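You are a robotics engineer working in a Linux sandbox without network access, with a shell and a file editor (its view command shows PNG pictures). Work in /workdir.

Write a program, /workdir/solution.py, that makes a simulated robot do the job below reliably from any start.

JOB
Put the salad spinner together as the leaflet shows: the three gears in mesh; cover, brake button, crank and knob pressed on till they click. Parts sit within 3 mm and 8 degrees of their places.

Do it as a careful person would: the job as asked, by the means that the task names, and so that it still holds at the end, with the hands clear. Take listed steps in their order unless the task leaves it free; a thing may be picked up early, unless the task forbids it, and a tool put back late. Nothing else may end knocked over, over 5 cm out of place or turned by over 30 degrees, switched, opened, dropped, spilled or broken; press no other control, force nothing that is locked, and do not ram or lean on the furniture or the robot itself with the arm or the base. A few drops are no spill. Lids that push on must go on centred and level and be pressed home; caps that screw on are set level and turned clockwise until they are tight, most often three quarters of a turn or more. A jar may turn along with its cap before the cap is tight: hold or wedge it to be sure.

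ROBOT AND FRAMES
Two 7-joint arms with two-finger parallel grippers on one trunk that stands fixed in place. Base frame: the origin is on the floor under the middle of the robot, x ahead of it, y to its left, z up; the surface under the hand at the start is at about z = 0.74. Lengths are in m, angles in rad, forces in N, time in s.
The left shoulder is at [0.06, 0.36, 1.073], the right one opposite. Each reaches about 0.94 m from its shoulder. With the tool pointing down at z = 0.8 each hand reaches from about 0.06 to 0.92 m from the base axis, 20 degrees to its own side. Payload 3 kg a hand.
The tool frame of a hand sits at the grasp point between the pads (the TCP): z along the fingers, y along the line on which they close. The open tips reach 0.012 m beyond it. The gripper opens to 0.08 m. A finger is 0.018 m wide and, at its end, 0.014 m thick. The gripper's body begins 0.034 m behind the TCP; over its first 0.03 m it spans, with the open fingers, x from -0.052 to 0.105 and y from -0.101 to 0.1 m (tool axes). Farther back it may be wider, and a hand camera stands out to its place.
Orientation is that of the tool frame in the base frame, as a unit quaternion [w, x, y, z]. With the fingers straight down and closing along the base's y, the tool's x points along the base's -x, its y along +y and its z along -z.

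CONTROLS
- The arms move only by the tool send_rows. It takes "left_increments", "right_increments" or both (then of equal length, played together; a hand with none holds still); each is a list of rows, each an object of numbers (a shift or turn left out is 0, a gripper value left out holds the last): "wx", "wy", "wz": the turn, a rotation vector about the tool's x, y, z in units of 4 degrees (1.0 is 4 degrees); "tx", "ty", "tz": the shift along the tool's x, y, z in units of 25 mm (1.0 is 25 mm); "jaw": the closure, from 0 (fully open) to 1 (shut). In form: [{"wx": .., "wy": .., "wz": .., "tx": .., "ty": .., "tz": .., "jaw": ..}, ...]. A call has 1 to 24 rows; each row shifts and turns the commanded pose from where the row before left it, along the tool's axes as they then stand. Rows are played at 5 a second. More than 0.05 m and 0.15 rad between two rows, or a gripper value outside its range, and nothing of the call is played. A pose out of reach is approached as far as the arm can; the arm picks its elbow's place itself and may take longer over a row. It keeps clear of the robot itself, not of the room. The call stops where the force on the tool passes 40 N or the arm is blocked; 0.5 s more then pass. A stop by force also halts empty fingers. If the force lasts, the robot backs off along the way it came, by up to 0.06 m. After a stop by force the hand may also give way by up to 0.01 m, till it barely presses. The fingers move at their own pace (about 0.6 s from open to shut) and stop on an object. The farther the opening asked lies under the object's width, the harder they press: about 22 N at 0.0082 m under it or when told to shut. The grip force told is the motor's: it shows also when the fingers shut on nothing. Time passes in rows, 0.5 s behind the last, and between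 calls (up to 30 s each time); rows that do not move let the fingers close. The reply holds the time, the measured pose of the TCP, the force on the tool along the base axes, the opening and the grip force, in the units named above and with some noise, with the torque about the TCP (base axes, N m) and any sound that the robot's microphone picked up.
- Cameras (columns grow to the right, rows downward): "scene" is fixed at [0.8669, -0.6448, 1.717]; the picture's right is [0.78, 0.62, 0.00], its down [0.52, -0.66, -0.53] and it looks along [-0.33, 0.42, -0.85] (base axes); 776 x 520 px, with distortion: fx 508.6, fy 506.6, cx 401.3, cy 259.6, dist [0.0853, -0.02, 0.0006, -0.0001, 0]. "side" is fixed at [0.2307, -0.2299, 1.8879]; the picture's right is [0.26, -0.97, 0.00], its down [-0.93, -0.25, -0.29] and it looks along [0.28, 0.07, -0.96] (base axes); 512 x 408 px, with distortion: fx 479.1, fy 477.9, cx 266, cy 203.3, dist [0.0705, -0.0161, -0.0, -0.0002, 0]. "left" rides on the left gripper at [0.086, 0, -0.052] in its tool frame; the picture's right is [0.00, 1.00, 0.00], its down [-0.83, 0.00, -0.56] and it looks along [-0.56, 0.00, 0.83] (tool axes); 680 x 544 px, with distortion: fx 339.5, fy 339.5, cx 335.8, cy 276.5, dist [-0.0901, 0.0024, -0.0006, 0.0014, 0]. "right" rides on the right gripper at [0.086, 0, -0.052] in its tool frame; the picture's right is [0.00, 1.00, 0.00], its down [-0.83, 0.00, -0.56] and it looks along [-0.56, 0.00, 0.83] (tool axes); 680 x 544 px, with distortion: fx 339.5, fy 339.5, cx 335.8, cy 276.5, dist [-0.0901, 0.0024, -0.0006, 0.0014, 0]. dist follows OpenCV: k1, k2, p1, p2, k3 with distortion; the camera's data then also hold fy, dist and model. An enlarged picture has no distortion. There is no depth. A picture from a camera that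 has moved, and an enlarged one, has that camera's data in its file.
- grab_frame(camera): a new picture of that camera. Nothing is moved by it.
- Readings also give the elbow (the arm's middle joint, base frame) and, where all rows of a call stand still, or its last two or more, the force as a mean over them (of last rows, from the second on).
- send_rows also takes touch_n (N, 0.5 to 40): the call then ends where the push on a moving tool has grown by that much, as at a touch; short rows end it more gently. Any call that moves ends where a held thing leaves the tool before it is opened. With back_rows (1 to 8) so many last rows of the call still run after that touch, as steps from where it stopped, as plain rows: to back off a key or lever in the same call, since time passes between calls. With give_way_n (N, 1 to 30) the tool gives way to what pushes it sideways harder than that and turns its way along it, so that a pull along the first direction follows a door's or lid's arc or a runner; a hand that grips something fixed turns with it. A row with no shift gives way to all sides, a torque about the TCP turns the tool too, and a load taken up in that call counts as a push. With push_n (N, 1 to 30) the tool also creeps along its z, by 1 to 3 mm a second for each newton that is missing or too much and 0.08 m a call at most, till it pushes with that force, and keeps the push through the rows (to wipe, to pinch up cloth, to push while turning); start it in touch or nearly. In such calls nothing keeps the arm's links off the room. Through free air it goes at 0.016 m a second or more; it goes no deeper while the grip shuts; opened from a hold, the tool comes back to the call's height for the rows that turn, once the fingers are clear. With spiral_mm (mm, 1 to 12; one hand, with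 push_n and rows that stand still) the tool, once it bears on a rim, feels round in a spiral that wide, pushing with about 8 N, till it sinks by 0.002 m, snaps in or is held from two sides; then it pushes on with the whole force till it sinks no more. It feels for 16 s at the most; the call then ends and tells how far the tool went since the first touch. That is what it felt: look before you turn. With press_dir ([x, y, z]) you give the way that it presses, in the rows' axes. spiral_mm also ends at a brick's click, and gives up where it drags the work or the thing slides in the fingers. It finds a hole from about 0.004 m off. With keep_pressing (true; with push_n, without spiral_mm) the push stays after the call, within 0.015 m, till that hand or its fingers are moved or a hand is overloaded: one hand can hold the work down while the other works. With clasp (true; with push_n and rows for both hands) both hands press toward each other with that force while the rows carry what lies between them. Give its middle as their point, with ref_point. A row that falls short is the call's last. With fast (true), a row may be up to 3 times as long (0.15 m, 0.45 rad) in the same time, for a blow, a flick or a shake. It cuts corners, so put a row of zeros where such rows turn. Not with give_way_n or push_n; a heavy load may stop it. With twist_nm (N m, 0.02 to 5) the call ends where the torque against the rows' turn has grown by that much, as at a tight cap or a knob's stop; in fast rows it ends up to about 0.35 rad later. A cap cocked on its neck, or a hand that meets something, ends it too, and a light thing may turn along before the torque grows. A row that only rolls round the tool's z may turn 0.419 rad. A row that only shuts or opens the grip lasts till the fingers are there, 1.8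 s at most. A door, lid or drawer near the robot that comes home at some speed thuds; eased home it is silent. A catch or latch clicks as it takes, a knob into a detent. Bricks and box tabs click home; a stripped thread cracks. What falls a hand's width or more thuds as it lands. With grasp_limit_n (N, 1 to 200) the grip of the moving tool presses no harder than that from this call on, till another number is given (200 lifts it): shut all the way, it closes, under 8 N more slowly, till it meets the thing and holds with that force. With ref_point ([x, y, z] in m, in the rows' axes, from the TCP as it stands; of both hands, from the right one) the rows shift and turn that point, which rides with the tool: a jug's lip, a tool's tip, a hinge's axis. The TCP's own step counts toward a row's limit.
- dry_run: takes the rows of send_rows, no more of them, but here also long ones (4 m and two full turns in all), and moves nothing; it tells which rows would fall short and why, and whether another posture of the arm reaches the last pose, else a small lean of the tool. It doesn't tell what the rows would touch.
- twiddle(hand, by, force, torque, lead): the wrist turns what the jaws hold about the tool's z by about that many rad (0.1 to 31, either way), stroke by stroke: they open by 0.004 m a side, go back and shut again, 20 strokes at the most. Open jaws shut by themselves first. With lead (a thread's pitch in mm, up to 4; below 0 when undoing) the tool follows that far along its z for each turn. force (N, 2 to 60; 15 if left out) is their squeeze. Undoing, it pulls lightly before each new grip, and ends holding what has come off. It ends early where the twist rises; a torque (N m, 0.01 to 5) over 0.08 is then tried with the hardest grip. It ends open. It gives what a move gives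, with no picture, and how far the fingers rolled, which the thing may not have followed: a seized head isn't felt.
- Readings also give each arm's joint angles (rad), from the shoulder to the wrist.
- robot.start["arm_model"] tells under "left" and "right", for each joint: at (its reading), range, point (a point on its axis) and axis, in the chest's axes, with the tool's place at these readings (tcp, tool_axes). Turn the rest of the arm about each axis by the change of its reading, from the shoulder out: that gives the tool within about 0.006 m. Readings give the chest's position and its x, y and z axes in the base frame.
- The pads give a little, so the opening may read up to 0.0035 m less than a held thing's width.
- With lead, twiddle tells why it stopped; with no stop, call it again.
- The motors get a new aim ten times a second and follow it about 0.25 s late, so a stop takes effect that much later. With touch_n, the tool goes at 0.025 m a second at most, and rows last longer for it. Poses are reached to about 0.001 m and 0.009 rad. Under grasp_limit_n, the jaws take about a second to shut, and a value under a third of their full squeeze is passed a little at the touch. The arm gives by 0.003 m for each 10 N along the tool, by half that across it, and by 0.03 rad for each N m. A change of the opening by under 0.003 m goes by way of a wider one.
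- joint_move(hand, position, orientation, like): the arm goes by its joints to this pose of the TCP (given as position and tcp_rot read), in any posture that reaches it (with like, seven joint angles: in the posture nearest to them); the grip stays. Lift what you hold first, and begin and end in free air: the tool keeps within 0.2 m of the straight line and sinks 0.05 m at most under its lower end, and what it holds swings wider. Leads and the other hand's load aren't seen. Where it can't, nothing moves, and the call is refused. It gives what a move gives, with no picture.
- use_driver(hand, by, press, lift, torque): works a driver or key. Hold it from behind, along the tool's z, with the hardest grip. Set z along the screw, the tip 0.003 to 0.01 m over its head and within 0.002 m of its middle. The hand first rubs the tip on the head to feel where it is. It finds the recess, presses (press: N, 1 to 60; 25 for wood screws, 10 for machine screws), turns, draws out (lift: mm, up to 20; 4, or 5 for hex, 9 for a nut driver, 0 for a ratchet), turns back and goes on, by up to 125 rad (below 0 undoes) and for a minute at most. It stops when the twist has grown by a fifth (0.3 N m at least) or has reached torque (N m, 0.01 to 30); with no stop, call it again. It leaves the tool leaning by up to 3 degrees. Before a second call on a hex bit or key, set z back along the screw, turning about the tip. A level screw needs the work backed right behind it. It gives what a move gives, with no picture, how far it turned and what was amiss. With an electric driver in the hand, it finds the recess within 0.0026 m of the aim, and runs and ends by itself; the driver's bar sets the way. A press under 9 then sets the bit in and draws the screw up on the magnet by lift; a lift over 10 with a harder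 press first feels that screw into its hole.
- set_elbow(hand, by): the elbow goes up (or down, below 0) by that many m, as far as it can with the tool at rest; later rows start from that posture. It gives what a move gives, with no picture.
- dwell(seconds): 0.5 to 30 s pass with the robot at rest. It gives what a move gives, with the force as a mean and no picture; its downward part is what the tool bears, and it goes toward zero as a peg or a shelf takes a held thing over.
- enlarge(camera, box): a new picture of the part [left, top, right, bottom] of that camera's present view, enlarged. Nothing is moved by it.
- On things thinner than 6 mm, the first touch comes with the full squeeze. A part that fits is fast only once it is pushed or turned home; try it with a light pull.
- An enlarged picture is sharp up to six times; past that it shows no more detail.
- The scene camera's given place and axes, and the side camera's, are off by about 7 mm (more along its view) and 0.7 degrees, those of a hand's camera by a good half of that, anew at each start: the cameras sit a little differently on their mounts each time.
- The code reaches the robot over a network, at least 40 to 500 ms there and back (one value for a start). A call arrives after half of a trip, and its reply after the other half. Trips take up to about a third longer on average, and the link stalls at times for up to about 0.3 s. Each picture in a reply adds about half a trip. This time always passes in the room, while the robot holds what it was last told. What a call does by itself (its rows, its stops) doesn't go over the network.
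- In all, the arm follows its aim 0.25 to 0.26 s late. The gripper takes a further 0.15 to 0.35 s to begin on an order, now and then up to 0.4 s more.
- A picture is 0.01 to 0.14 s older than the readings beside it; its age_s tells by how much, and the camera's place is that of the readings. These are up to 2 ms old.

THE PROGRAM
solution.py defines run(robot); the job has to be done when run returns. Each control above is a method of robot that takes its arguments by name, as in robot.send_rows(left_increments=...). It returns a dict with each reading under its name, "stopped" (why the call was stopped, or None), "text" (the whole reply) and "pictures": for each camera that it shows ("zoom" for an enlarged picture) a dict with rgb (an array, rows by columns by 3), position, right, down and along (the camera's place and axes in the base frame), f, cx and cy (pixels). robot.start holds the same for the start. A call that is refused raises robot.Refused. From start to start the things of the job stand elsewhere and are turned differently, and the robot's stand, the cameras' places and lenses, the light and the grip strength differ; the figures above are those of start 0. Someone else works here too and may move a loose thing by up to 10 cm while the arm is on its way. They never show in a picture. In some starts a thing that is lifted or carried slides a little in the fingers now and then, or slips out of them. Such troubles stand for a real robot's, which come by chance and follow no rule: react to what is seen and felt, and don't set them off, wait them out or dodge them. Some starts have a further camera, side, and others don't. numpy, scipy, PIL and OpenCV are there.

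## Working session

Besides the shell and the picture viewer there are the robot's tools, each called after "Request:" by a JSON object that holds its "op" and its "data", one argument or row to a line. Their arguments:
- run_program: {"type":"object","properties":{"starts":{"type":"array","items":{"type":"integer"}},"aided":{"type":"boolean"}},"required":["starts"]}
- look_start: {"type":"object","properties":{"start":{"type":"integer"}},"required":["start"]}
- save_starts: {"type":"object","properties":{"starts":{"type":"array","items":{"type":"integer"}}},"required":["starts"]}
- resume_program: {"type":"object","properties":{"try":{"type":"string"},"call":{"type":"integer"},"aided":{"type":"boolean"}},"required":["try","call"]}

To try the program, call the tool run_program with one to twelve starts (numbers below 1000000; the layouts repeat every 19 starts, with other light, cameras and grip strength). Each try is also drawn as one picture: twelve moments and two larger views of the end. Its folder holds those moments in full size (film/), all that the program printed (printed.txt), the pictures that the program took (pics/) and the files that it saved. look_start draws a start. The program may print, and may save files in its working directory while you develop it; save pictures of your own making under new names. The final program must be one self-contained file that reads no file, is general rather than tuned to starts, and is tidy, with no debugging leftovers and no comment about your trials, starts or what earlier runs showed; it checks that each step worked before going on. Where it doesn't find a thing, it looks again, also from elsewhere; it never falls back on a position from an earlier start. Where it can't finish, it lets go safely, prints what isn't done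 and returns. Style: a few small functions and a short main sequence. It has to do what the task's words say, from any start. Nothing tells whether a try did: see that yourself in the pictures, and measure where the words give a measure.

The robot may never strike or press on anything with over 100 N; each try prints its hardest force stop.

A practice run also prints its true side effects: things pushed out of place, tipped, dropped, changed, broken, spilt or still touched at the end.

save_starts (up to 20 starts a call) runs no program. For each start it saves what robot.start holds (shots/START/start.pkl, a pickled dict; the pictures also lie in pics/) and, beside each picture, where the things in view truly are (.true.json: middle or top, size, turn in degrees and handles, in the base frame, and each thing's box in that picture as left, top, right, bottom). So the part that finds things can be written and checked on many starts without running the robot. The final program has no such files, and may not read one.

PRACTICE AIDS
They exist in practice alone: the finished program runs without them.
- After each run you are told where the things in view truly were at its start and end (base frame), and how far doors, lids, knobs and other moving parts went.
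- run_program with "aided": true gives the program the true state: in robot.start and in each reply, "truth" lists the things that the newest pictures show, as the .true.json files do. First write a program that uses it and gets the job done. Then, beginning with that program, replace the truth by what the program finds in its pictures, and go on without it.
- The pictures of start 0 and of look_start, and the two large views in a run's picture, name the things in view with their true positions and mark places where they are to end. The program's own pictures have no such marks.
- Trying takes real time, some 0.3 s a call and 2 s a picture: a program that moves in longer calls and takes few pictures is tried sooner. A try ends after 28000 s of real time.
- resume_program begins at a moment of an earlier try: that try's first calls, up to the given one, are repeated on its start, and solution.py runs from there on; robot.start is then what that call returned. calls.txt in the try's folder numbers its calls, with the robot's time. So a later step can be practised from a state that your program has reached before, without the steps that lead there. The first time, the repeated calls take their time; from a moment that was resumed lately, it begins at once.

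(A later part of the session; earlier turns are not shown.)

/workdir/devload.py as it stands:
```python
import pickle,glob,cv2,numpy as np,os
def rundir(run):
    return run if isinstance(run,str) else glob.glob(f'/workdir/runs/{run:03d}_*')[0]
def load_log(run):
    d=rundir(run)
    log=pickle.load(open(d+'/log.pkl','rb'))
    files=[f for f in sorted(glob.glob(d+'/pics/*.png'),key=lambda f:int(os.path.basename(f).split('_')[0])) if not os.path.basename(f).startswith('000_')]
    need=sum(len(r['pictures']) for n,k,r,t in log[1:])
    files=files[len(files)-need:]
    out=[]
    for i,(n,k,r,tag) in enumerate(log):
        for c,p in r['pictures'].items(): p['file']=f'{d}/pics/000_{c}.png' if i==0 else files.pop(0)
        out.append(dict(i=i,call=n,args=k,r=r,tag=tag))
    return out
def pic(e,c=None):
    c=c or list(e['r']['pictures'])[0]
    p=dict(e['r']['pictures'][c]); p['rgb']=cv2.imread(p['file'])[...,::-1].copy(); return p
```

```bash
cd /workdir && cat src/f_survey.py src/g_search.py src/i_find.py
```

```text
# ---------------------------------------------------------------- the survey of the table

CORNER, EXTENT, CELL = np.array([0.1, -0.85]), np.array([1.1, 1.7]), 2 * MM


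def plan_view(view, height):
    """The picture redrawn as a map of the level plane at this height; rows run along x."""
    cells = np.float32([(100, 150), (750, 150), (750, 400), (100, 400)])
    pixels = view.project(np.c_[CORNER + CELL * cells[:, ::-1], np.full(4, height)]).astype(np.float32)
    size = tuple(int(n) for n in EXTENT[::-1] / CELL)
    return cv2.warpPerspective(view.image, cv2.getPerspectiveTransform(pixels, cells), size, borderValue=(np.nan,) * 3)


def table_chroma(view):
    u, v = chroma(plan_view(view, TABLE)[100:400:4, 175:675:4]).T
    return np.array([np.nanpercentile(u, 35), np.nanpercentile(v, 70)], np.float32)


def likeness(view, level, hue, radius, height):
    """A map of how much each place looks like a patch of this hue or, without a hue, like a ring."""
    plan = plan_view(view, level + height * MM)
    r = radius * MM / CELL
    y, x = np.mgrid[-int(r) - 12:int(r) + 13, -int(r) - 12:int(r) + 13]
    away = np.hypot(x, y) + 1e-6
    if hue:
        inner, outer = away <= r, np.abs(away - r - 9) < 3
        return cv2.filter2D(view.tinted(plan, hue).astype(np.float32), -1, inner / inner.sum() - outer / outer.sum())
    field = np.nan_to_num(edge_field(plan, 0.006))
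    ring = np.exp(-0.5 * ((away - r) / 1.3) ** 2)
    kernels = np.array([x * x - y * y, 2 * x * y]) * ring / ring.sum() / away ** 2
    return sum(cv2.filter2D(field[..., k], -1, kernels[k]) for k in (0, 1))


def peaks(scores, least, apart):
    """The cells of a map's highest peaks, highest first, so many metres apart."""
    while scores.max() > least:
        i, j = np.unravel_index(scores.argmax(), scores.shape)
        yield i, j
        cv2.circle(scores, (int(j), int(i)), int(apart / CELL), 0, -1)


def clear_sight(view, height, clutter):
    """A map of how well the picture shows each place at this height: not at all, behind the clutter, or clearly."""
    shown = np.isfinite(plan_view(view, height)[..., 0])
    hidden = np.zeros(shown.shape, np.uint8)
    cells = (view.on_plane(view.project(clutter), height)[:, :2] - CORNER) / CELL
    hidden[tuple(np.clip(cells, 0, np.array(shown.shape) - 1).astype(int).T)] = 1
    return shown * np.where(cv2.dilate(hidden, np.ones((7, 7))), 0.05, 1)


def likely_spots(part, views, levels):
    """Where the part's middle may be, likeliest first. levels: each a height, a weight and the clutter above it."""
    maps = []
    for level, weight, clutter in levels:
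        sights = [clear_sight(view, level + part.marks[0][2] * MM, clutter) for view in views]
        looks = [sum(likeness(view, level, *mark) for mark in part.marks) for view in views]
        maps.append(weight * np.sum(np.multiply(sights, looks), axis=0) / (sum(sights) + 0.5))
    best, which = np.max(maps, axis=0), np.argmax(maps, axis=0)
    return [np.array([*CORNER + CELL * np.array(at), levels[which[at]][0] + part.shape.middle[2]])
            for at in itertools.islice(peaks(best, 0.06, part.shape.radius + 0.01), 6)]


def board_outlines(views):
    """The corners of the wooden boards on the table."""
    plans = [plan_view(view, TABLE + BOARD) for view in views]
    votes = sum(view.tinted(plan, 'wood') - 0.5 * np.isfinite(plan[..., 0]) for view, plan in zip(views, plans))
    turns, half = spins(range(-20, 21)), np.array([0.131, 0.168])
    around = CELL * np.moveaxis(np.mgrid[-120:121, -120:121], 0, -1)
    scores = []
    for turn in turns:
        beyond = (np.abs(around @ turn[:2, :2]) - half).max(-1)
        band = np.select([beyond < -0.02, beyond < 0, beyond < 0.004, beyond < 0.024], [0, 1, -1, -3], 0)
        scores.append(cv2.filter2D(np.float32(votes > 0), -1, band / (band > 0).sum()))
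    best, which = np.max(scores, axis=0), np.argmax(scores, axis=0)
    return [CORNER + CELL * np.array(at) + (SQUARE * half) @ turns[which[at]][:2, :2].T
            for at in peaks(best, 0.36, 0.25)]


def printed_points(views):
    """Points of any printed or patterned surface that two of the pictures share."""
    sift = cv2.SIFT_create(contrastThreshold=0.02)
    found = [(view, *sift.detectAndCompute(view.rgb, None)) for view in views]
    points = []
    for (a, keys_a, codes_a), (b, keys_b, codes_b) in itertools.combinations(found, 2):
        for best, rival in cv2.BFMatcher().knnMatch(codes_a, codes_b, k=2):
            if best.distance < 0.8 * rival.distance:
                rays = np.array([a.ray(keys_a[best.queryIdx].pt), -b.ray(keys_b[best.trainIdx].pt)])
                depths, miss, *_ = np.linalg.lstsq(rays.T, b.T[:3, 3] - a.T[:3, 3], rcond=0.05)
                if miss.size and miss[0] < 0.015 ** 2:
                    points.append(a.T[:3, 3] + depths[0] * rays[0])
    return np.reshape(points, (-1, 3))


def leaflet_pose(views):
    """The pose of the leaflet, from the slanted plane that most printed points lie in; None if there is none."""
    points = printed_points(views)
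    points = points[np.abs(points[:, 2] - TABLE - 0.15) < 0.125] - (0, 0, TABLE)
    best = np.zeros((0, 3)), 0
    for yaw in np.arange(-45, 45) * DEG:
        feet = apply(spin(-yaw), points) - np.outer(points[:, 2], (np.tan(30 * DEG), 0, 1))
        near = np.abs(feet[:, :1] - feet[:, 0]) < 6 * MM
        if near.sum(1).max(initial=0) > len(best[0]):
            best = feet[near[near.sum(1).argmax()]], yaw
    feet, yaw = best
    if len(feet) < 15:
        return None
    low, high = np.percentile(feet[:, 1], (3, 97))
    guesses = [spin(yaw) @ pose((np.median(feet[:, 0]), y, TABLE)) for y in np.linspace(high - 0.21, low + 0.21, 20)]
    return max(guesses, key=lambda T: sum(slide(LEAFLET, T, [view], 8 * MM, 4 * MM)[0] for view in views))


def slide(shape, T, views, reach, grain):
    """Shifts T to where the shape's edges, blurred by grain, lie best on the pictures; returns a score and the pose."""
    middle = apply(T, shape.middle)
    motions, shifts, score = [], [], 0
    for view in views:
        _, pixels, normals = model_edges(shape, T, view)
        if len(pixels) < 8:
            return 0, T
        scale = view.scale(middle)
        shift, match = best_shift(shape, T, view, pixels, normals, reach, grain)
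        motions.append(pixel_motion(view, np.array([middle, middle]), np.eye(2)) / scale)
        shifts.append(shift / scale)
        score += match / len(views)
    J, shifts = np.concatenate(motions), np.concatenate(shifts)
    step = np.linalg.solve(J.T @ J + 1e-3 * np.eye(3), J.T @ shifts)
    return score / (1 + (np.linalg.norm(J @ step - shifts) / (6 * grain)) ** 2), pose(step) @ T


def polish(shape, T, views, reach=0.0, **options):
    """Refines the pose again and again while that finds more edges."""
    T, found = refine(shape, T, views, reach, **options)
    for _ in range(4):
        again, more = refine(shape, T, views, **options)
        if more < found + 0.02:
            break
        T, found = again, more
    return T, found


TILTS = 0, 10, 20, 33, 48, 90, 180, 27, 15, 40, 62, 55, 76, 105, 120, 135, 150, 165  # the commonest first


def guesses(part, tilt, spot):
    """Poses with the part's middle at or over the spot and this tilt to all sides; a tilt may prop the middle up."""
    shape, count = part.shape, (24 if len(part.turns) > 1 else 44) * np.sin(tilt) ** 0.7
    for side, turn in itertools.product(np.linspace(0, 2 * np.pi, max(1, round(count)), endpoint=False), part.turns):
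        T = spin(side) @ pose(turn=(tilt, 0, 0)) @ spin(turn * DEG - side) @ pose(-shape.middle)
        propped = max(0, -(shape.cloud[::7] @ T[2, :3]).min() - T[2, 3] - shape.middle[2])
        yield from (pose(spot + lift * UP) @ T for lift in np.linspace(0, propped, 1 + int(propped / 0.014)))


def best_twin(part, T, views, **options):
    """The best fit among the poses in which the part looks nearly as it does at T."""
    grain = 0.35 * MM + part.shape.radius / 100
    twins = sorted((slide(part.shape, T @ twin, views, 0, grain) for twin in part.twins), key=first, reverse=True)
    return max((polish(part.shape, T, views, **options) for _, T in twins[:2]), key=second)


def search(part, views, spot):
    """Finds a part's pose near a spot with no guess of its attitude; returns it with the share of edges found."""
    shape = part.shape
    grain = 0.7 * MM + shape.radius / 50
    fits = []
    for tilt in (tilt * DEG for tilt in TILTS if tilt <= part.most_tilt):
        slid = [slide(shape, T, views, max(0.025, 0.6 * shape.radius), grain) for T in guesses(part, tilt, spot)]
        for _, T in sorted(slid, key=first, reverse=True)[:2]:
            fits.append(best_twin(part, polish(shape, T, views)[0], views))
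        if max(found for _, found in fits) > SURE:
            break
    return max(fits, key=second)
# ---------------------------------------------------------------- finding the parts

SURVEYS = (((0.38, 0.2, 0, 72), (0.66, 0.3, 0, 65), (0.44, 0.5, 0, 76)),  # the left camera's x, y, heading, elevation
           ((0.58, 0.14, -45, 80), (0.34, 0.32, -20, 85), (0.58, 0.56, 0, 85)))


def survey(bench, stations=SURVEYS[0]):
    """Wide pictures of the whole table from both hands."""
    bench.views = []
    for arm in map(bench.use, bench.arms):
        for x, y, heading, elevation in stations:
            goal = viewpoint((x, y * arm.sign, TABLE + 0.43), heading * arm.sign * DEG, elevation * DEG, 0)
            with contextlib.suppress(Setback):
                bench.travel(arm, goal)
            bench.views.append(arm.picture(apply(arm.tool @ MOUNT, (0, 0, 0.4)), 1))
        if arm.grey is None:
            arm.grey = np.median([table_chroma(view) for view in bench.views[-3:]], axis=0)


def chart(bench):
    bench.boards, bench.leaflet = board_outlines(bench.views), leaflet_pose(bench.views)


def surveyed_spots(bench, part):
    """Where the survey shows something like the part: on the table, on a board, or on or against the spinner."""
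    clutter = np.concatenate([np.zeros((0, 3)), *bench.clouds(without=part)])[::3]
    levels = [(level, 1, clutter) for level in (TABLE, TABLE + BOARD)]
    if len(bench.stack) > 1:
        i, j = (bench.hints[BOWL][:2] - CORNER) / CELL
        near = cv2.circle(np.zeros(np.rint(EXTENT / CELL).astype(int)), (int(j), int(i)), int(0.18 / CELL), 0.9, -1)
        heights = [bench.poses[LID][2, 3] + 0.012] if LID in bench.stack else [TABLE + 0.05, TABLE + 0.08]
        levels += [(level, near, clutter[clutter[:, 2] > level + 0.01]) for level in heights]
    return likely_spots(part, bench.views, levels)


def places_to_look(bench, part):
    if part in bench.hints:
        yield bench.hints[part]
    elif bench.views:
        yield from surveyed_spots(bench, part)
    for stations in SURVEYS:
        survey(bench, stations)
        yield from surveyed_spots(bench, part)


def find(bench, part):
    """Looks for the part from close by, where it was last and then wherever the surveys suggest; notes its pose."""
    best, most = None, SEEN
    for spot in places_to_look(bench, part):
        try:
            arm = bench.use(bench.arms_for(spot, bench.hints.get(BOWL, spot))[0])
            T, found = search(part, bench.look(arm, spot, part.shape.radius + 0.018, part), spot)
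        except Setback:
            continue
        taken = any(np.linalg.norm(apply(T, part.shape.middle) - bench.hints[other]) < 8 * MM
                    for other in bench.poses if other is not part and other.shape.radius < 0.04)
        if found > most and not taken:
            best, most = T, found
        if most > FAIR:
            break
    if best is None:
        raise Stuck(f'the {part.name} is nowhere to be seen')
    bench.note(part, best)
    return best


def calibrate(bench, arm):
    """Finds how the camera sits on the hand, from pictures of a large flat part at different tilts of the tool."""
    bench.use(arm)
    shots = (70, 1.6), (88, 1), (35, 1.1), (80, 1.1), (38, 1.1)
    targets = [(part, spot) for part in (DISC, LID) for spot in surveyed_spots(bench, part)[:1]]
    for part, spot in sorted(targets, key=lambda target: np.linalg.norm(target[1] - arm.shoulder)):
        views = bench.look(arm, spot, part.shape.radius + 0.02, part, shots)
        T, _ = search(part, views[:1], spot)
        for reach in (0.02, 0.005, 0, 0):
            T, found = refine(part.shape, T, views, reach, calibrate=True)
        if found > SURE:
            bench.note(part, T)
            return
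        arm.mount = MOUNT
    raise Stuck('the disc and the lid are not seen clearly')


def fit_among(bench, part, T, views, turned=False, **options):
    """Refines the part's pose where the other known parts may hide some of it. turned: it may have spun round."""
    own = [view.covers for view in views]
    for view in views:
        view.covers = view.covers + [(other.shape, P) for other, P in bench.poses.items() if other is not part]
    fit = polish(part.shape, T, views, **options)
    if turned:
        other = best_twin(part, T, views, **options)
        fit = other if other[1] > fit[1] + 0.04 else fit
    for view, covers in zip(views, own):
        view.covers = covers
    return fit


def carrier(bench):
    """The part that shows best where the spinner stands."""
    return LID if LID in bench.stack else bench.stack[-1]


def move_stack(bench, motion):
    for part in bench.stack:
        bench.note(part, motion @ bench.poses[part])


def follow(bench, views, parts=()):
    """Brings the spinner's pose up to date, and the turns of these parts of it; tells whether it was seen."""
    top = carrier(bench)
    T, found = fit_among(bench, top, bench.poses[top], views, reach=8 * MM, doubt=(8, 8, 1, 1, 1, 10))
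    if found < SEEN:
        return False
    move_stack(bench, T @ inv(bench.poses[top]))
    for part in parts:
        if part in bench.stack and part is not top:
            T, found = fit_among(bench, part, bench.poses[part], views, turned=True, doubt=(1, 1, 0.5, 3, 3, 15))
            if found > SEEN:
                bench.note(part, T)
    return True


def relocate(bench):
    """Finds the spinner anew. If its top part has been knocked off, that no longer counts as fitted."""
    top = carrier(bench)
    before = bench.poses[top]
    T = find(bench, top)
    if top in (BASKET, DISC) and (tilt_of(T) > 6 * DEG or abs(T[2, 3] - before[2, 3]) > 4 * MM):
        print(f'{top.name}: it has been knocked off')
        bench.stack.remove(top)
    else:
        bench.note(top, before)
        move_stack(bench, T @ inv(before))


def seat_of(bench, part, turn):
    """The part's place on the spinner, with this one of its possible turns (degrees)."""
    base = bench.poses[part.base]
    if part.mate:
        mate, ratio, period = part.mate
        turn += wrap(ratio * yaw_of(inv(base) @ bench.poses[mate]) / DEG, period)
    return pose(apply(base, np.array(part.seat) * MM), (0, 0, yaw_of(base) + turn * DEG))


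def in_place(bench, part):
    T = inv(bench.poses[part.base]) @ bench.poses[part]
    shift = T[:3, 3] / MM - part.seat
    play = 2.5 if LID in bench.stack else 4
    return part.base in bench.stack and np.hypot(*shift[:2]) < play and abs(shift[2]) < 2.5 and tilt_of(T) < 6 * DEG


def confirm(bench, part, views):
    """Tells whether the part is seen where it was left; forgets its pose if not."""
    T, found = fit_among(bench, part, bench.poses.pop(part), views, reach=5 * MM, doubt=(5, 5, 5, 8, 8, 15))
    if found > SEEN:
        bench.note(part, T)
    return found > SEEN


def lies_over(bench, part, point):
    """Looks for a large part that has been lost; tells whether it has come to lie over this point of the spinner."""
    if part in bench.poses or LID in bench.stack:
        return False
    bench.hints.setdefault(part, point)
    return np.linalg.norm((find(bench, part)[:3, 3] - point)[:2]) < 0.12


def inspect(bench, part):
    """Looks at the spinner, and at the part if it was left on it."""
    point = apply(seat_of(bench, part, 0), part.shape.middle)
    left_there = part in bench.poses and np.linalg.norm(bench.hints[part] - point) < 0.04
    arm = bench.active if left_there else bench.use(bench.arms_for(point)[0])
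    views = bench.look(arm, point, 0.07 if LID in bench.stack else 0.105, part)
    if left_there and LID not in bench.stack and confirm(bench, part, views):
        return  # it hides the rest
    if not follow(bench, views, (part.base,)):
        if lies_over(bench, part, point):
            return
        relocate(bench)
    if left_there and part in bench.poses:
        confirm(bench, part, views)
```

```bash
cd /workdir && cat src/d_parts.py src/j_plan.py src/h_bench.py
```

```text
# ---------------------------------------------------------------- the parts (measures in mm)

SQUARE = np.array([(-1, -1), (1, -1), (1, 1), (-1, 1)])
IDLER_AT, LARGE_AT, SOCKET_AT = (15.8, 19.08), (46, 0), (-54, 0)


def toothed(count, phase):
    """A gear's body and its teeth, which are bevelled on both faces."""
    radius = 1.1 * count
    root, tip = radius - 3.05, radius + 1.87
    full = [(root, -1.6), (radius, -1.33), (tip, -0.42), (tip, 0.42), (radius, 1.33), (root, 1.6)]
    ridge = [(min(x, tip - 0.9), np.sign(y) * 0.15) for x, y in full]
    teeth = [loft([ridge, full, full, ridge], (0, 1.55, 7.45, 9), turn=phase * DEG + 2 * np.pi * k / count)
             for k in range(count)]
    return [lathe([(0, radius - 2.75), (9, radius - 2.75)]), *teeth]


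def circle(height, radius, at=(0, 0), sides=96):
    return lathe([(height, radius)], at, sides)


def lid_shape():
    solids = [lathe([(0, 70), (6.1, 70)]), lathe([(6.1, 87), (9.4, 87)], sides=96), lathe([(9.4, 11), (19.9, 11)]),
              lathe([(9.4, 9), (17.75, 9)], SOCKET_AT)]
    for at in (IDLER_AT, LARGE_AT):
        solids += [lathe([(9.4, 8), (19.9, 8)], at, 32), lathe([(19.9, 3.43), (28.2, 3.43), (31, 1.9)], at, 20)]
    for x, y in SQUARE:
        clip = [SQUARE * 3.66, SQUARE * 3.66, SQUARE * 2.5 - (1.2 * x, 1.2 * y)]
        solids.append(loft(clip, (9.4, 12.9, 16.4), (28 + 45.8 * x, 34.77 * y)))
    return Shape(solids, [circle(19.9, 6.75, sides=24), circle(17.75, 6.2, SOCKET_AT, 24)], step=2)


def spins(degrees):
    return [spin(a * DEG) for a in degrees]


def grip(height, width, angles=None, x=0, roll=0):
    """A way to hold a part: the pads' middle, its width there, and the tool's turns (None: any) about its axis."""
    return pose((x * MM, 0, height * MM), (roll * DEG, 0, 0)), width * MM, angles


def turned_over(height, about=0):
    """The pose of a part this high after half a turn round a level axis that points this way (degrees)."""
    return pose((0, 0, height * MM), np.pi * spin(about * DEG)[:3, 0])


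@dataclass(eq=False)
class Part:
    name: str
    shape: Shape
    marks: list  # its look from afar: patches (hue, radius, height) and rings (None, radius, height)
    turns: range = (0,)  # turns to try in a search
    twins: list = (np.eye(4),)  # poses in which it looks nearly the same
    most_tilt: float = 180  # the largest tilt to try in a search
    grips: list = ()
    base: object = None  # the part that it sits on,
    seat: tuple = (0, 0, 0)  # where on it,
    fits: range = range(0, 360, 30)  # and with which turns
    mate: tuple = None  # the part that sets its turn: (part, ratio of their turns, step at which that repeats)
    sink: float = 12  # how far it slides on
    clicks: tuple = None  # where to press it, if it clicks on


BOWL = Part(
    'bowl',
    Shape([lathe([(4.5, 16), (7.7, 16)]), lathe([(7.7, 4.8), (13, 4.8), (17.8, 2.1)], sides=20)],
          [circle(87.75, 84.95), circle(87.75, 81.9), circle(0.6, 53.5), circle(0.6, 60.3)], step=2.5),
    marks=[(None, 84, 88), (None, 57, 1), (None, 16, 7)], most_tilt=10)
BASKET = Part(
    'basket',
    Shape([lathe([(0, 16.1), (2.5, 16.1)]), lathe([(9, 10.9), (57.5, 10.9)]),
           lathe([(57.5, 7.9), (64.2, 7.9), (67.8, 5.8)], sides=6)],
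          [circle(64, 74.05), circle(64, 71.62), circle(13.5, 65.9),
           *(circle(2.75, r, sides=32) for r in (25.7, 28.1, 37.6, 40, 50.6, 53))], step=2.5),
    marks=[(None, 73, 64), (None, 50, 5)], twins=spins(range(0, 60, 6)),
    grips=[grip(54, 21.8)], base=BOWL, seat=(0, 0, 8.3))
DISC = Part(
    'disc',
    Shape([lathe([(7.9, 68.9), (10.75, 68.9)], sides=96), lathe([(0, 14.65), (13.4, 14.65)]),
           lathe([(13.4, 6.3), (34.3, 6.3), (35, 5.3)], sides=24),
           lathe([(35, 3.5), (42.5, 3.5), (45.7, 2.2)], sides=4)], step=1.5, hue='green'),
    marks=[('green', 69, 10)], twins=spins(range(0, 90, 6)),
    grips=[grip(25, 12.6)], base=BASKET, seat=(0, 0, 57.7), fits=range(0, 360, 60))
LID = Part(
    'lid', lid_shape(),
    marks=[(None, 87, 9), (None, 10, 18)], twins=spins(range(0, 360, 4)),
    grips=[grip(19, 22, range(5, 360, 15))], base=DISC, seat=(0, 0, 15.5), fits=range(0, 360, 90), sink=31)
SMALL = Part(
    'small gear',
    Shape(toothed(10, 14.37), [circle(0, 5.2, sides=4), circle(9, 3.96, sides=4)] * 2, step=0.8, hue='red'),
    marks=[('red', 12, 7)], turns=range(0, 36, 9), most_tilt=90,
    twins=[T @ S for T in (np.eye(4), turned_over(9, 14.37)) for S in spins(range(0, 180, 36))],
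    grips=[grip(z, 25, np.arange(14.37, 360, 36)) for z in (9.5, -0.5)],
    base=LID, seat=(0, 0, 20), fits=(0, 180), mate=(DISC, 1, 90))
IDLER = Part(
    'idler gear',
    Shape(toothed(12, 5.37), [circle(0, 5.1, sides=24), circle(9, 3.8, sides=24)] * 2, step=0.8, hue='blue'),
    marks=[('blue', 14, 7)], turns=range(0, 30, 10), most_tilt=90, twins=(np.eye(4), turned_over(9, 5.37)),
    grips=[grip(z, 29.5, np.arange(5.37, 360, 15)) for z in (9.5, -0.5)],
    base=LID, seat=(*IDLER_AT, 20), mate=(SMALL, -10 / 12, 30))
LARGE = Part(
    'large gear',
    Shape([*toothed(20, 8.13), lathe([(9, 6.43), (28.7, 6.43), (29.1, 5.7)], sides=24),
           lathe([(29.1, 3.93), (37.7, 3.93), (40.1, 2.4)], sides=4)], hue='yellow'),
    marks=[('yellow', 23, 10)], turns=range(0, 18, 6), twins=spins(range(0, 90, 18)),
    grips=[grip(20, 12.9), grip(4.5, 47.2)],
    base=LID, seat=(*LARGE_AT, 20), fits=range(0, 360, 90), mate=(IDLER, -12 / 20, 18))
COVER = Part(
    'cover',
    Shape([lathe([(27.05, 12.05), (37, 12.05), (38.1, 11.2)], (-12.1, 0))], [circle(27.05, 7.3, (18, 0), 24)],
          clear=[block(-52.45, 52.45, -41.42, 41.42, 0, 27.05)], step=2, hue='green'),
    marks=[('green', 12, 35)], turns=range(0, 360, 15), twins=spins((0, 180)),
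    grips=[grip(36.5, 24, x=-12.1)], base=LID, seat=(28, 0, 9.4), fits=(0,), sink=27, clicks=(0, 28, 27))
BUTTON = Part(
    'brake button',
    Shape([lathe([(0, 4.05), (1.5, 4.8), (8.36, 4.8)], sides=24), lathe([(8.36, 10.85), (20, 10.85), (22.1, 8.8)])],
          step=0.8, hue='red'),
    marks=[('red', 12, 16)], twins=(np.eye(4), turned_over(30.46)),
    grips=[grip(17.5, 21.7), grip(11, 22, (0, 180), roll=90)],
    base=LID, seat=(*SOCKET_AT, 9.5), sink=9, clicks=(0, 0, 22))
CRANK = Part(
    'crank',
    Shape([lathe([(0, 11), (12.8, 11)]), block(0, 36, -7.5, 7.5, 0, 7.4), lathe([(0, 9), (8.26, 9)], (36, 0), 32),
           lathe([(8.26, 3.9), (23.8, 3.9), (25.85, 2.1)], (36, 0), 20)],
          [circle(z, 4.34, sides=4) for z in (0, 12.8)], hue='green'),
    marks=[('green', 18, 8)], turns=range(0, 360, 15), twins=spins(range(0, 360, 3)),
    grips=[grip(9.5, 22, (-15, 0, 15, 165, 180, 195)), grip(19, 7.8, x=36), grip(6.4, 12.8, (0, 180), roll=90)],
    base=LARGE, seat=(0, 0, 29.1), fits=range(0, 360, 90), clicks=(0, 0, 13))
KNOB = Part(
    'knob',
    Shape([lathe([(0, 10), (3.7, 12), (24.9, 12), (27.7, 9.4)])],
          [circle(0, 4.2, sides=24), circle(19.3, 12, sides=40)], step=0.8),
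    marks=[(None, 13, 18)], twins=(np.eye(4), turned_over(27.7)),
    grips=[grip(16, 24), grip(13.85, 27.7, (0, 180), roll=90)],
    base=CRANK, seat=(36, 0, 8.26), sink=18, clicks=(0, 0, 28))

STEPS = BASKET, DISC, LID, SMALL, IDLER, LARGE, COVER, BUTTON, CRANK, KNOB
LEAFLET = Shape([loft([SQUARE * (96, 210) + (96, 0), SQUARE * (2, 210) + (155, 0)], (0, 265))], step=3)


# ---------------------------------------------------------------- choosing how to hold a part and where to put it

@dataclass
class Hold:
    tool: np.ndarray  # the tool's pose in the part's frame
    width: float


def squeeze(relief, T, opening):
    """A cost for how close the hand comes to things at this pose; infinite if it would meet one."""
    if relief.room(T, hand_cloud(opening)) < -0.5 * MM:
        return np.inf
    return sum(relief.room(T, hand_cloud(opening, spare)) < -0.5 * MM for spare in (1.5, 3))


def holds(bench, arm, part, step):
    """The ways in which this arm can take hold of the part, so many degrees apart, each with a cost."""
    T, relief = bench.poses[part], bench.relief()
    level = np.arctan2(T[2, 1], T[2, 0]) / DEG
    for rank, (middle, width, angles) in enumerate(part.grips):
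        turns = spins(level + np.arange(0, 360, step) if angles is None else angles)
        for turn, lean in itertools.product(turns, range(-180, 180, 5)):
            for back in (0, 1.5, 3, 4.5, 6):
                tool = middle @ turn @ pitch(lean * DEG) @ rise(PAD + back * MM) @ DOWN
                tilt = tilt_of(T @ tool @ DOWN)
                if tilt > 56 * DEG or arm.strain(T @ tool) == np.inf:
                    break
                cost = squeeze(relief, T @ tool, width + 8 * MM)
                if cost < np.inf:
                    cost += arm.strain(T @ tool) + 1.5 * bench.mishaps_at(T @ tool)
                    yield cost + tilt / (40 * DEG) + back / 2 + 2 * rank, Hold(tool, width)
                    break


def seats(bench, part):
    """Offers, for a hold, the part's possible places on the spinner: (cost, pose, turn)."""
    options = [(seat_of(bench, part, turn), turn) for turn in part.fits]
    if part in (LID, CRANK):
        facing = -90 * DEG if part is LID else yaw_of(bench.poses[LID]) + np.pi
        options = [min(options, key=lambda option: abs(wrap(yaw_of(option[0]) - facing)))]

    def offer(hold):
        lean, aside, dip = tilt_of(hold.tool @ DOWN), np.linalg.norm(hold.tool[:2, 3]), max(0, -hold.tool[2, 0])
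        usable = lean < 31 * DEG and aside < 0.02 and dip < 0.2  # a camera that dips more sees the part edge on
        return [(lean / (8 * DEG) + 4 * dip, T, turn) for T, turn in options if usable]
    return offer


def free_spots(bench, part, relief, count=4):
    """Level, empty places among the parts; best near this one, clear of tall things and in both arms' reach."""
    step = 4 * MM
    heights = cv2.dilate(relief.fine, np.ones((5, 5)))[::4, ::4]
    size = 2 * int((np.linalg.norm(part.shape.cloud[:, :2], axis=1).max() + 0.022) / step) + 1
    uneven = cv2.morphologyEx(heights, cv2.MORPH_GRADIENT, cv2.getStructuringElement(cv2.MORPH_ELLIPSE, (size, size)))
    places = CORNER + step * np.moveaxis(np.indices(heights.shape), 0, -1)
    known = np.concatenate([*bench.boards, [hint[:2] for hint in bench.hints.values()]])
    table = cv2.fillConvexPoly(np.zeros(heights.shape), cv2.convexHull(np.int32((known - CORNER)[:, ::-1] / step)), 1)
    clear = step * cv2.distanceTransform(np.uint8(heights < TABLE + 0.035), cv2.DIST_L2, 5)
    cost = np.linalg.norm(places - bench.hints[part][:2], axis=2) + 4 * np.maximum(0, 0.13 - clear)
    for arm in bench.arms:
        away = np.linalg.norm(places - arm.shoulder[:2], axis=2)
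        cost += 3 * np.maximum(0, away - 0.72) + 3 * np.maximum(0, 0.42 - away)
    cost[(uneven > MM) | (heights > TABLE + BOARD + MM) | (table == 0)] = np.inf
    while count and cost.min() < np.inf:
        at = np.unravel_index(cost.argmin(), cost.shape)
        yield np.array([*places[at], heights[at]])
        cost[np.linalg.norm(places - places[at], axis=2) < 0.08] = np.inf
        count -= 1


def rests(bench, part, relief):
    """Offers, for a hold, ways to set the part down as upright and as handy as may be: (cost, pose, None)."""
    (middle, width, angles), seat = part.grips[0], seats(bench, part)
    tools = [middle @ turn @ rise(PAD) @ DOWN for turn in spins(range(0, 360, 30) if angles is None else angles)]
    wanted = [(arm, tool) for arm, tool in itertools.product(bench.arms, tools)
              if any(arm.strain(T @ tool) < 2 for _, T, _ in seat(Hold(tool, width)))]
    places = []
    for (rank, spot), turn in itertools.product(enumerate(free_spots(bench, part, relief)), spins(range(0, 360, 30))):
        T = pose(spot) @ turn
        next_holds = [arm.strain(T @ tool) + squeeze(relief, T @ tool, width) for arm, tool in wanted]
        places.append((rank / 2 + min([4, *next_holds]), T))

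    def offer(hold):
        stances = []
        for lean in range(-45, 60, 5):
            T = pitch(lean * DEG) @ DOWN @ inv(hold.tool)
            T = spin(-yaw_of(T)) @ T
            T = pose(-np.r_[apply(T, part.shape.middle)[:2], apply(T, part.shape.cloud[::7])[:, 2].min()]) @ T
            if apply(T @ hold.tool, hand_cloud(hold.width))[:, 2].min() > -0.5 * MM:
                stances.append((tilt_of(T) / (3 * DEG) + abs(lean) / 40, T))
        return [(cost + price, P @ T, None) for cost, T in sorted(stances, key=first)[:3] for price, P in places]
    return offer


def choose(arm, start, held, offer, relief):
    """The cheapest hold and goal that the arm can do, as (hold, goal, turn); None if there is none."""
    options = [(cost + price, hold, T, turn) for cost, hold in held for price, T, turn in offer(hold)]
    checked = []
    for cost, hold, T, turn in sorted(options, key=first):
        if len(checked) >= 12 and cost > checked[11][0]:
            break
        cost += arm.strain(T @ hold.tool)
        if cost < np.inf:
            cost += squeeze(relief, T @ hold.tool, hold.width + 3 * MM)
            cost += abs(arm.heading(T @ hold.tool) - arm.heading(start @ hold.tool)) / 3
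        if cost < np.inf:
            checked = sorted([*checked, (cost, hold, T, turn)], key=first)
    for _, hold, T, turn in checked[:12]:
        if arm.reaches(*(rise(up) @ P @ hold.tool for P, up in ((start, 0), (start, 0.06), (T, 0.06), (T, 0)))):
            return hold, T, turn
    return None


def plan(bench, part):
    """The arm, hold, goal and turn for taking the part to its place or else to a free spot (the turn is then None)."""
    T, relief = bench.poses[part], bench.relief(without=part)
    for step in (15, 5):
        options = {arm: list(holds(bench, arm, part, step)) for arm in bench.arms_for(T[:3, 3], bench.hints[BOWL])}
        offers = [seats(bench, part)] if part.base in bench.stack else []
        for offer, arm in itertools.product([*offers, rests(bench, part, relief)], options):
            way = options[arm] and choose(bench.use(arm), T, options[arm], offer, relief)
            if way:
                return arm, *way
    del bench.poses[part]
    raise Setback('there is no way to take hold of it')


# ---------------------------------------------------------------- what is known of the table, and moving over it

class Relief:
    """The height of the highest thing over each square millimetre of the table."""

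    def __init__(self, boards, clouds):
        self.fine = np.full(np.rint(EXTENT / MM).astype(int), TABLE, np.float32)
        for corners in boards:
            cv2.fillConvexPoly(self.fine, np.int32((corners - CORNER)[:, ::-1] / MM), TABLE + BOARD)
        for cloud in clouds:
            np.maximum.at(self.fine, self.cells(cloud), cloud[:, 2].astype(np.float32))
        self.fine = cv2.morphologyEx(self.fine, cv2.MORPH_CLOSE, np.ones((5, 5)))
        self.wide = cv2.dilate(self.fine, np.ones((21, 21)))

    def cells(self, points):
        return tuple(np.clip(np.rint((points[:, :2] - CORNER) / MM).astype(int), 0, np.array(self.fine.shape) - 1).T)

    def room(self, T, cloud, wide=False):
        """How far the cloud, at the pose T, could sink before it met something; wide: with 1 cm to spare all round."""
        points = apply(T, cloud)
        return (points[:, 2] - (self.wide if wide else self.fine)[self.cells(points)]).min()


class Bench:
    """The arms, and all that has been seen on the table."""

    def __init__(self, robot):
        self.arms = [Arm(robot, side) for side in ('left', 'right')]
        self.active = self.arms[0]
        self.views, self.boards, self.leaflet = [], [], None
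        self.poses = {}  # of the parts whose places are known
        self.hints = {}  # where parts were last
        self.stack = [BOWL]
        self.clicked = set()
        self.mishaps = []  # the tool's poses in holds that came to nothing

    def clouds(self, without=None):
        """Points on all the known things."""
        clouds = [apply(T, part.shape.cloud) for part, T in self.poses.items() if part is not without]
        return clouds if self.leaflet is None else [*clouds, apply(self.leaflet, LEAFLET.cloud)]

    def relief(self, without=None):
        return Relief(self.boards, self.clouds(without))

    def note(self, part, T):
        self.poses[part], self.hints[part] = T, apply(T, part.shape.middle)

    def lose(self, part):
        """Forgets where the part was, and the survey that showed it there."""
        self.poses.pop(part, None)
        self.hints.pop(part, None)
        self.views = []

    def mishaps_at(self, T):
        return sum(distance(M, T) < 0.01 and angle_of(inv(M) @ T) < 20 * DEG for M in self.mishaps)

    def park(self, arm):
        goal = pose((0.5, 0.72 * arm.sign, TABLE + 0.31)) @ DOWN
        if distance(arm.tool, goal) > 0.02:
            self.travel(arm, goal)
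        if arm.wound:
            arm.unwind()

    def use(self, arm):
        """Gets this arm ready and the other out of its way."""
        for each in self.arms:
            if each is not arm or arm.wound:
                self.park(each)
        self.active = arm
        return arm

    def arms_for(self, *points):
        """The arms, first the one that reaches all these points best."""
        def stretch(arm):
            return [np.linalg.norm((point - arm.shoulder)[:2]) for point in points]
        return sorted(self.arms, key=lambda arm: (stretch(arm)[0] > 0.82, max(stretch(arm))))

    def travel(self, arm, goal, load=None):
        """Goes up, across and gently down to the goal. A load (points in the tool frame) is carried low."""
        relief, start = self.relief(), arm.tool
        cloud = hand_cloud(round(arm.opening, 2), 1.0)
        relief.wide = np.maximum(relief.wide, TABLE + (0.08 if load is None else 0.035))
        if load is not None:
            cloud = np.concatenate([cloud, load[::5]])
        shares = np.r_[0, arm.shares(start, goal, 0.2)]
        steps = np.arange(0, len(shares) - 0.9, 0.25)
        way = arm.between(start, goal, np.interp(steps, range(len(shares)), shares))
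        least = np.array([T[2, 3] - relief.room(T, cloud, wide=True) + (0.014 if load is None else 0.025) for T in way])
        heights = [(least - 0.025 * np.maximum(0, np.abs(steps - row) - 1)).max() for row in range(len(shares))]
        way = [rise(max(0, z - T[2, 3])) @ T for z, T in zip(heights, way[::4])]
        free = arm.send(arm.rows([*arm.between(start, way[0], arm.shares(start, way[0], 0.1)), *way[1:]]))
        if free and distance(way[-1], goal) > 3 * MM:
            arm.settle(way[-1], 2 * MM)
            free = arm.move(goal, 0.04, touch_n=5)
        if not free or distance(arm.tool, goal) > 0.02:
            if arm.stretched:
                arm.draw_back()
            raise Setback('the way was blocked')

    def look(self, arm, point, radius, target=None, shots=((65, 1), (48, 1))):
        """Enlarged pictures of the ball at this point from different sides, one for each (elevation, distance)."""
        relief, views = self.relief(without=target), []
        if arm.opening < 0.075:
            arm.open(0.08)

        def cost(T):
            if arm.strain(T) == np.inf or relief.room(T, hand_cloud(0.08, 1.0), wide=True) < 0.02:
                return np.inf
            sight = unit((T @ MOUNT)[:3, 3] - point)
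            hidden = relief.room(pose(point), np.outer(np.linspace(0.6 * radius, 0.2, 80), sight), wide=True) < 0
            alike = sum(max(0, 1 - angle_between(sight, view.T[:3, 3] - point) / (45 * DEG)) for view in views)
            return arm.strain(T) + 3 * hidden + 6 * alike + len(arm.shares(arm.tool, T, 0.2)) / 20

        for elevation, factor in shots:
            options, away = [], max(0.21, 2.3 * radius) * factor
            for heading, steeper, farther in itertools.product(range(-180, 180, 20), (-12, 0, 15), (1, 1.3, 1.7)):
                T = viewpoint(point, heading * DEG, (elevation + steeper) * DEG, away * farther)
                options.append((cost(T) + abs(steeper) / 10 + 3 * (farther - 1), T))
            goal = next((T for price, T in sorted(options, key=first)[:10] if price < np.inf and arm.reaches(T)), None)
            if goal is None:
                raise Setback('there is no place to look from')
            self.travel(arm, goal)
            views.append(arm.picture(point, radius))
        return views
```

```bash
cd /workdir && cat dev.py | head -90; cat tr.sh; cat exp6.py; cat t41.py; cat ed.py
```

```text
import sys,pickle,os,glob,time
for f in sorted(glob.glob('/workdir/src/[a-y]_*.py'),key=lambda f:'abdcgefhijklmnopqrstuvwxyz'.index(os.path.basename(f)[0])): exec(compile(open(f).read(),f,'exec'))
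from devload import *
from mont import mont
np.set_printoptions(precision=2,suppress=True,linewidth=200)
NAMES={'lid':'spinner lid','disc':'drive disc','bowl':'spinner bowl','basket':'spinner basket','small gear':'small gear','idler gear':'idler gear','large gear':'large gear','cover':'gear cover','button':'brake button','knob':'spinner knob','crank':'spinner crank','leaflet':'spinner leaflet'}
def S(T): return f'{T[:3,3]*1000} yaw {yaw_of(T)/DEG:.1f} tilt {tilt_of(T)/DEG:.2f}'
class FakeRobot:
    def __init__(s,start): s.start=start
class Run:
    def __init__(s,d):
        s.dir=d; s.A=load_log(d); st=dict(s.A[0]['r']); st['pictures']={c:pic(s.A[0],c) for c in ('left','right')}
        s.arms={k:Arm(FakeRobot(st),k) for k in ('left','right')}
        s.truth={}
        for k,a in s.arms.items():
            vs=s.views('survey',k); a.grey=table_chroma(vs[0]) if vs else np.float32([.11,-.25])
        for e in s.A:
            for t in e['r'].get('truth',[]): s.truth.setdefault(t['name'],t)
    def view(s,i):
        e=s.A[i]; side=e['args']['camera']; j=i
        while side+'_position' not in s.A[j]['r']: j-=1
        a=s.arms[side]; a.read(s.A[j]['r']); v=View(pic(e),a); v.i=i; return v
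    def views(s,tag,side=None): return [s.view(e['i']) for e in s.A if e['tag']==tag and e['call']=='enlarge' and side in(None,e['args']['camera'])]
    def pose(s,n):
        t=s.truth[NAMES[n]]; T=pose((*t['centre'][:2],t['foot_top_z'][0]),(0,0,t['yaw']*DEG))
        return T@pose((-.017,0,0)) if n=='crank' else T
def runs(n): return sorted(glob.glob(f'/workdir/runs/{n:03d}_*'))
def overlay(view,items,r=7):
    im=view.rgb[...,::-1].copy(); im=cv2.convertScaleAbs(im,alpha=235/np.percentile(im,99.5))
    for sh,T in items:
        for u in model_edges(sh,T,view)[1]: cv2.circle(im,tuple(np.rint(u*8).astype(int)),r,(255,0,255),-1,cv2.LINE_AA,3)
    return im
#!/bin/sh
# tr.sh RUN START [before] [after] : context of setbacks
grep -B${3:-3} -A${4:-0} -E '!!|Traceback|Error' runs/$1_start$2/trace.txt | sed -E 's/the force on the tool changed.*/F/; s/true tilt/tt/; s/ +/ /g; s/stopped in row/row/' | cut -c1-175
# ---- experiment: forced slips in the real sequence
_rng=[None]; _dropped=set(); _tr=Bench.travel; _send=Arm.send
def _travel(s,arm,goal,load=None):
    if _rng[0] is None: _rng[0]=np.random.default_rng(int(abs(_D['robot'].start['pictures']['scene']['position'][0]*1e6)))
    st=_D['stage'][-1]; arm._slip=None
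    if load is not None and st.startswith('insert') and st not in _dropped:
        _dropped.add(st)
        if _rng[0].random()<0.35: arm._slip=_rng[0].uniform(.2,1)
    return _tr(s,arm,goal,load)
def _sendx(s,rows,**k):
    u=getattr(s,'_slip',None)
    if u is None: return _send(s,rows,**k)
    s._slip=None; n=max(3,int(u*len(rows))); rows=[dict(r) for r in rows[:n]]
    rows[-2]['jaw']=float(max(0,1-(s.opening+.012)/.08))
    _say('FORCED SLIP',_D['stage'][-1],'u %.2f'%u)
    _send(s,rows); _send(s,[{}]*4); _say('   at',s.tool[:3,3]*1000,'bowl',_D['bench'].hints[BOWL]*1000); s.open(0)
    raise Setback('it slipped out of the fingers (forced)')
Bench.travel=_travel; Arm.send=_sendx
from dev import *
PARTS={p.name:p for p in (BOWL,*STEPS)}
def load(c):
    d,name,spot,vs,cen,tilt,ok,grey=c; R=Run(d); views=[]
    for k,a in R.arms.items():
        sv=R.views('survey',k)[:3]; a.grey=np.median([table_chroma(v) for v in sv],axis=0)
    for i,side,m in vs: R.arms[side].mount=m; views.append(R.view(i))
    return PARTS[name],views,spot,cen,tilt
if __name__=='__main__':
  for c in pickle.load(open('cases.pkl','rb')):
    if c[0].endswith('77'):
        p,views,spot,cen,tilt=load(c); sh=p.shape; grain=.7*MM+sh.radius/50
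        G=[pose(cen)@spin(s*DEG)@pose(turn=(tilt*DEG,0,0))@pose(-sh.middle) for s in range(0,360,5)]
        sc,T=max((slide(sh,T,views,.004,grain) for T in G),key=first); T,q=best_twin(p,polish(sh,T,views)[0],views)
        print('true',S(T),q,'score',[round(slide(sh,T,views,.004,grain*g)[0],3) for g in(1,1.5,2)])
        for g in (.7,1,1.4):
          for e in (0,2,4,6,8):
            o=[]
            for a in range(0,360,60):
                X=pose(cen)@pose(turn=e*DEG*spin(a*DEG)[:3,0])@pose(-cen)@T
                s,Y=slide(sh,pose((.004,.006,-.003))@X,views,.044,grain*g); o.append('%.2f/%2.0f/%.2f'%(s,np.linalg.norm(apply(Y,sh.middle)-cen)*1000,polish(sh,Y,views)[1]))
            print(' g',g,'e',e,*o)
        break
def sub(f,a,b):
    f='/workdir/src/'+f+'.py' if '.' not in f else f
    s=open(f).read(); assert s.count(a)==1,(f,s.count(a),a); open(f,'w').write(s.replace(a,b))
def between(f,a,b,new):
    f='/workdir/src/'+f+'.py' if '.' not in f else f
    s=open(f).read(); i=s.index(a); j=s.index(b,i) if b else len(s); open(f,'w').write(s[:i]+new+s[j:])
```

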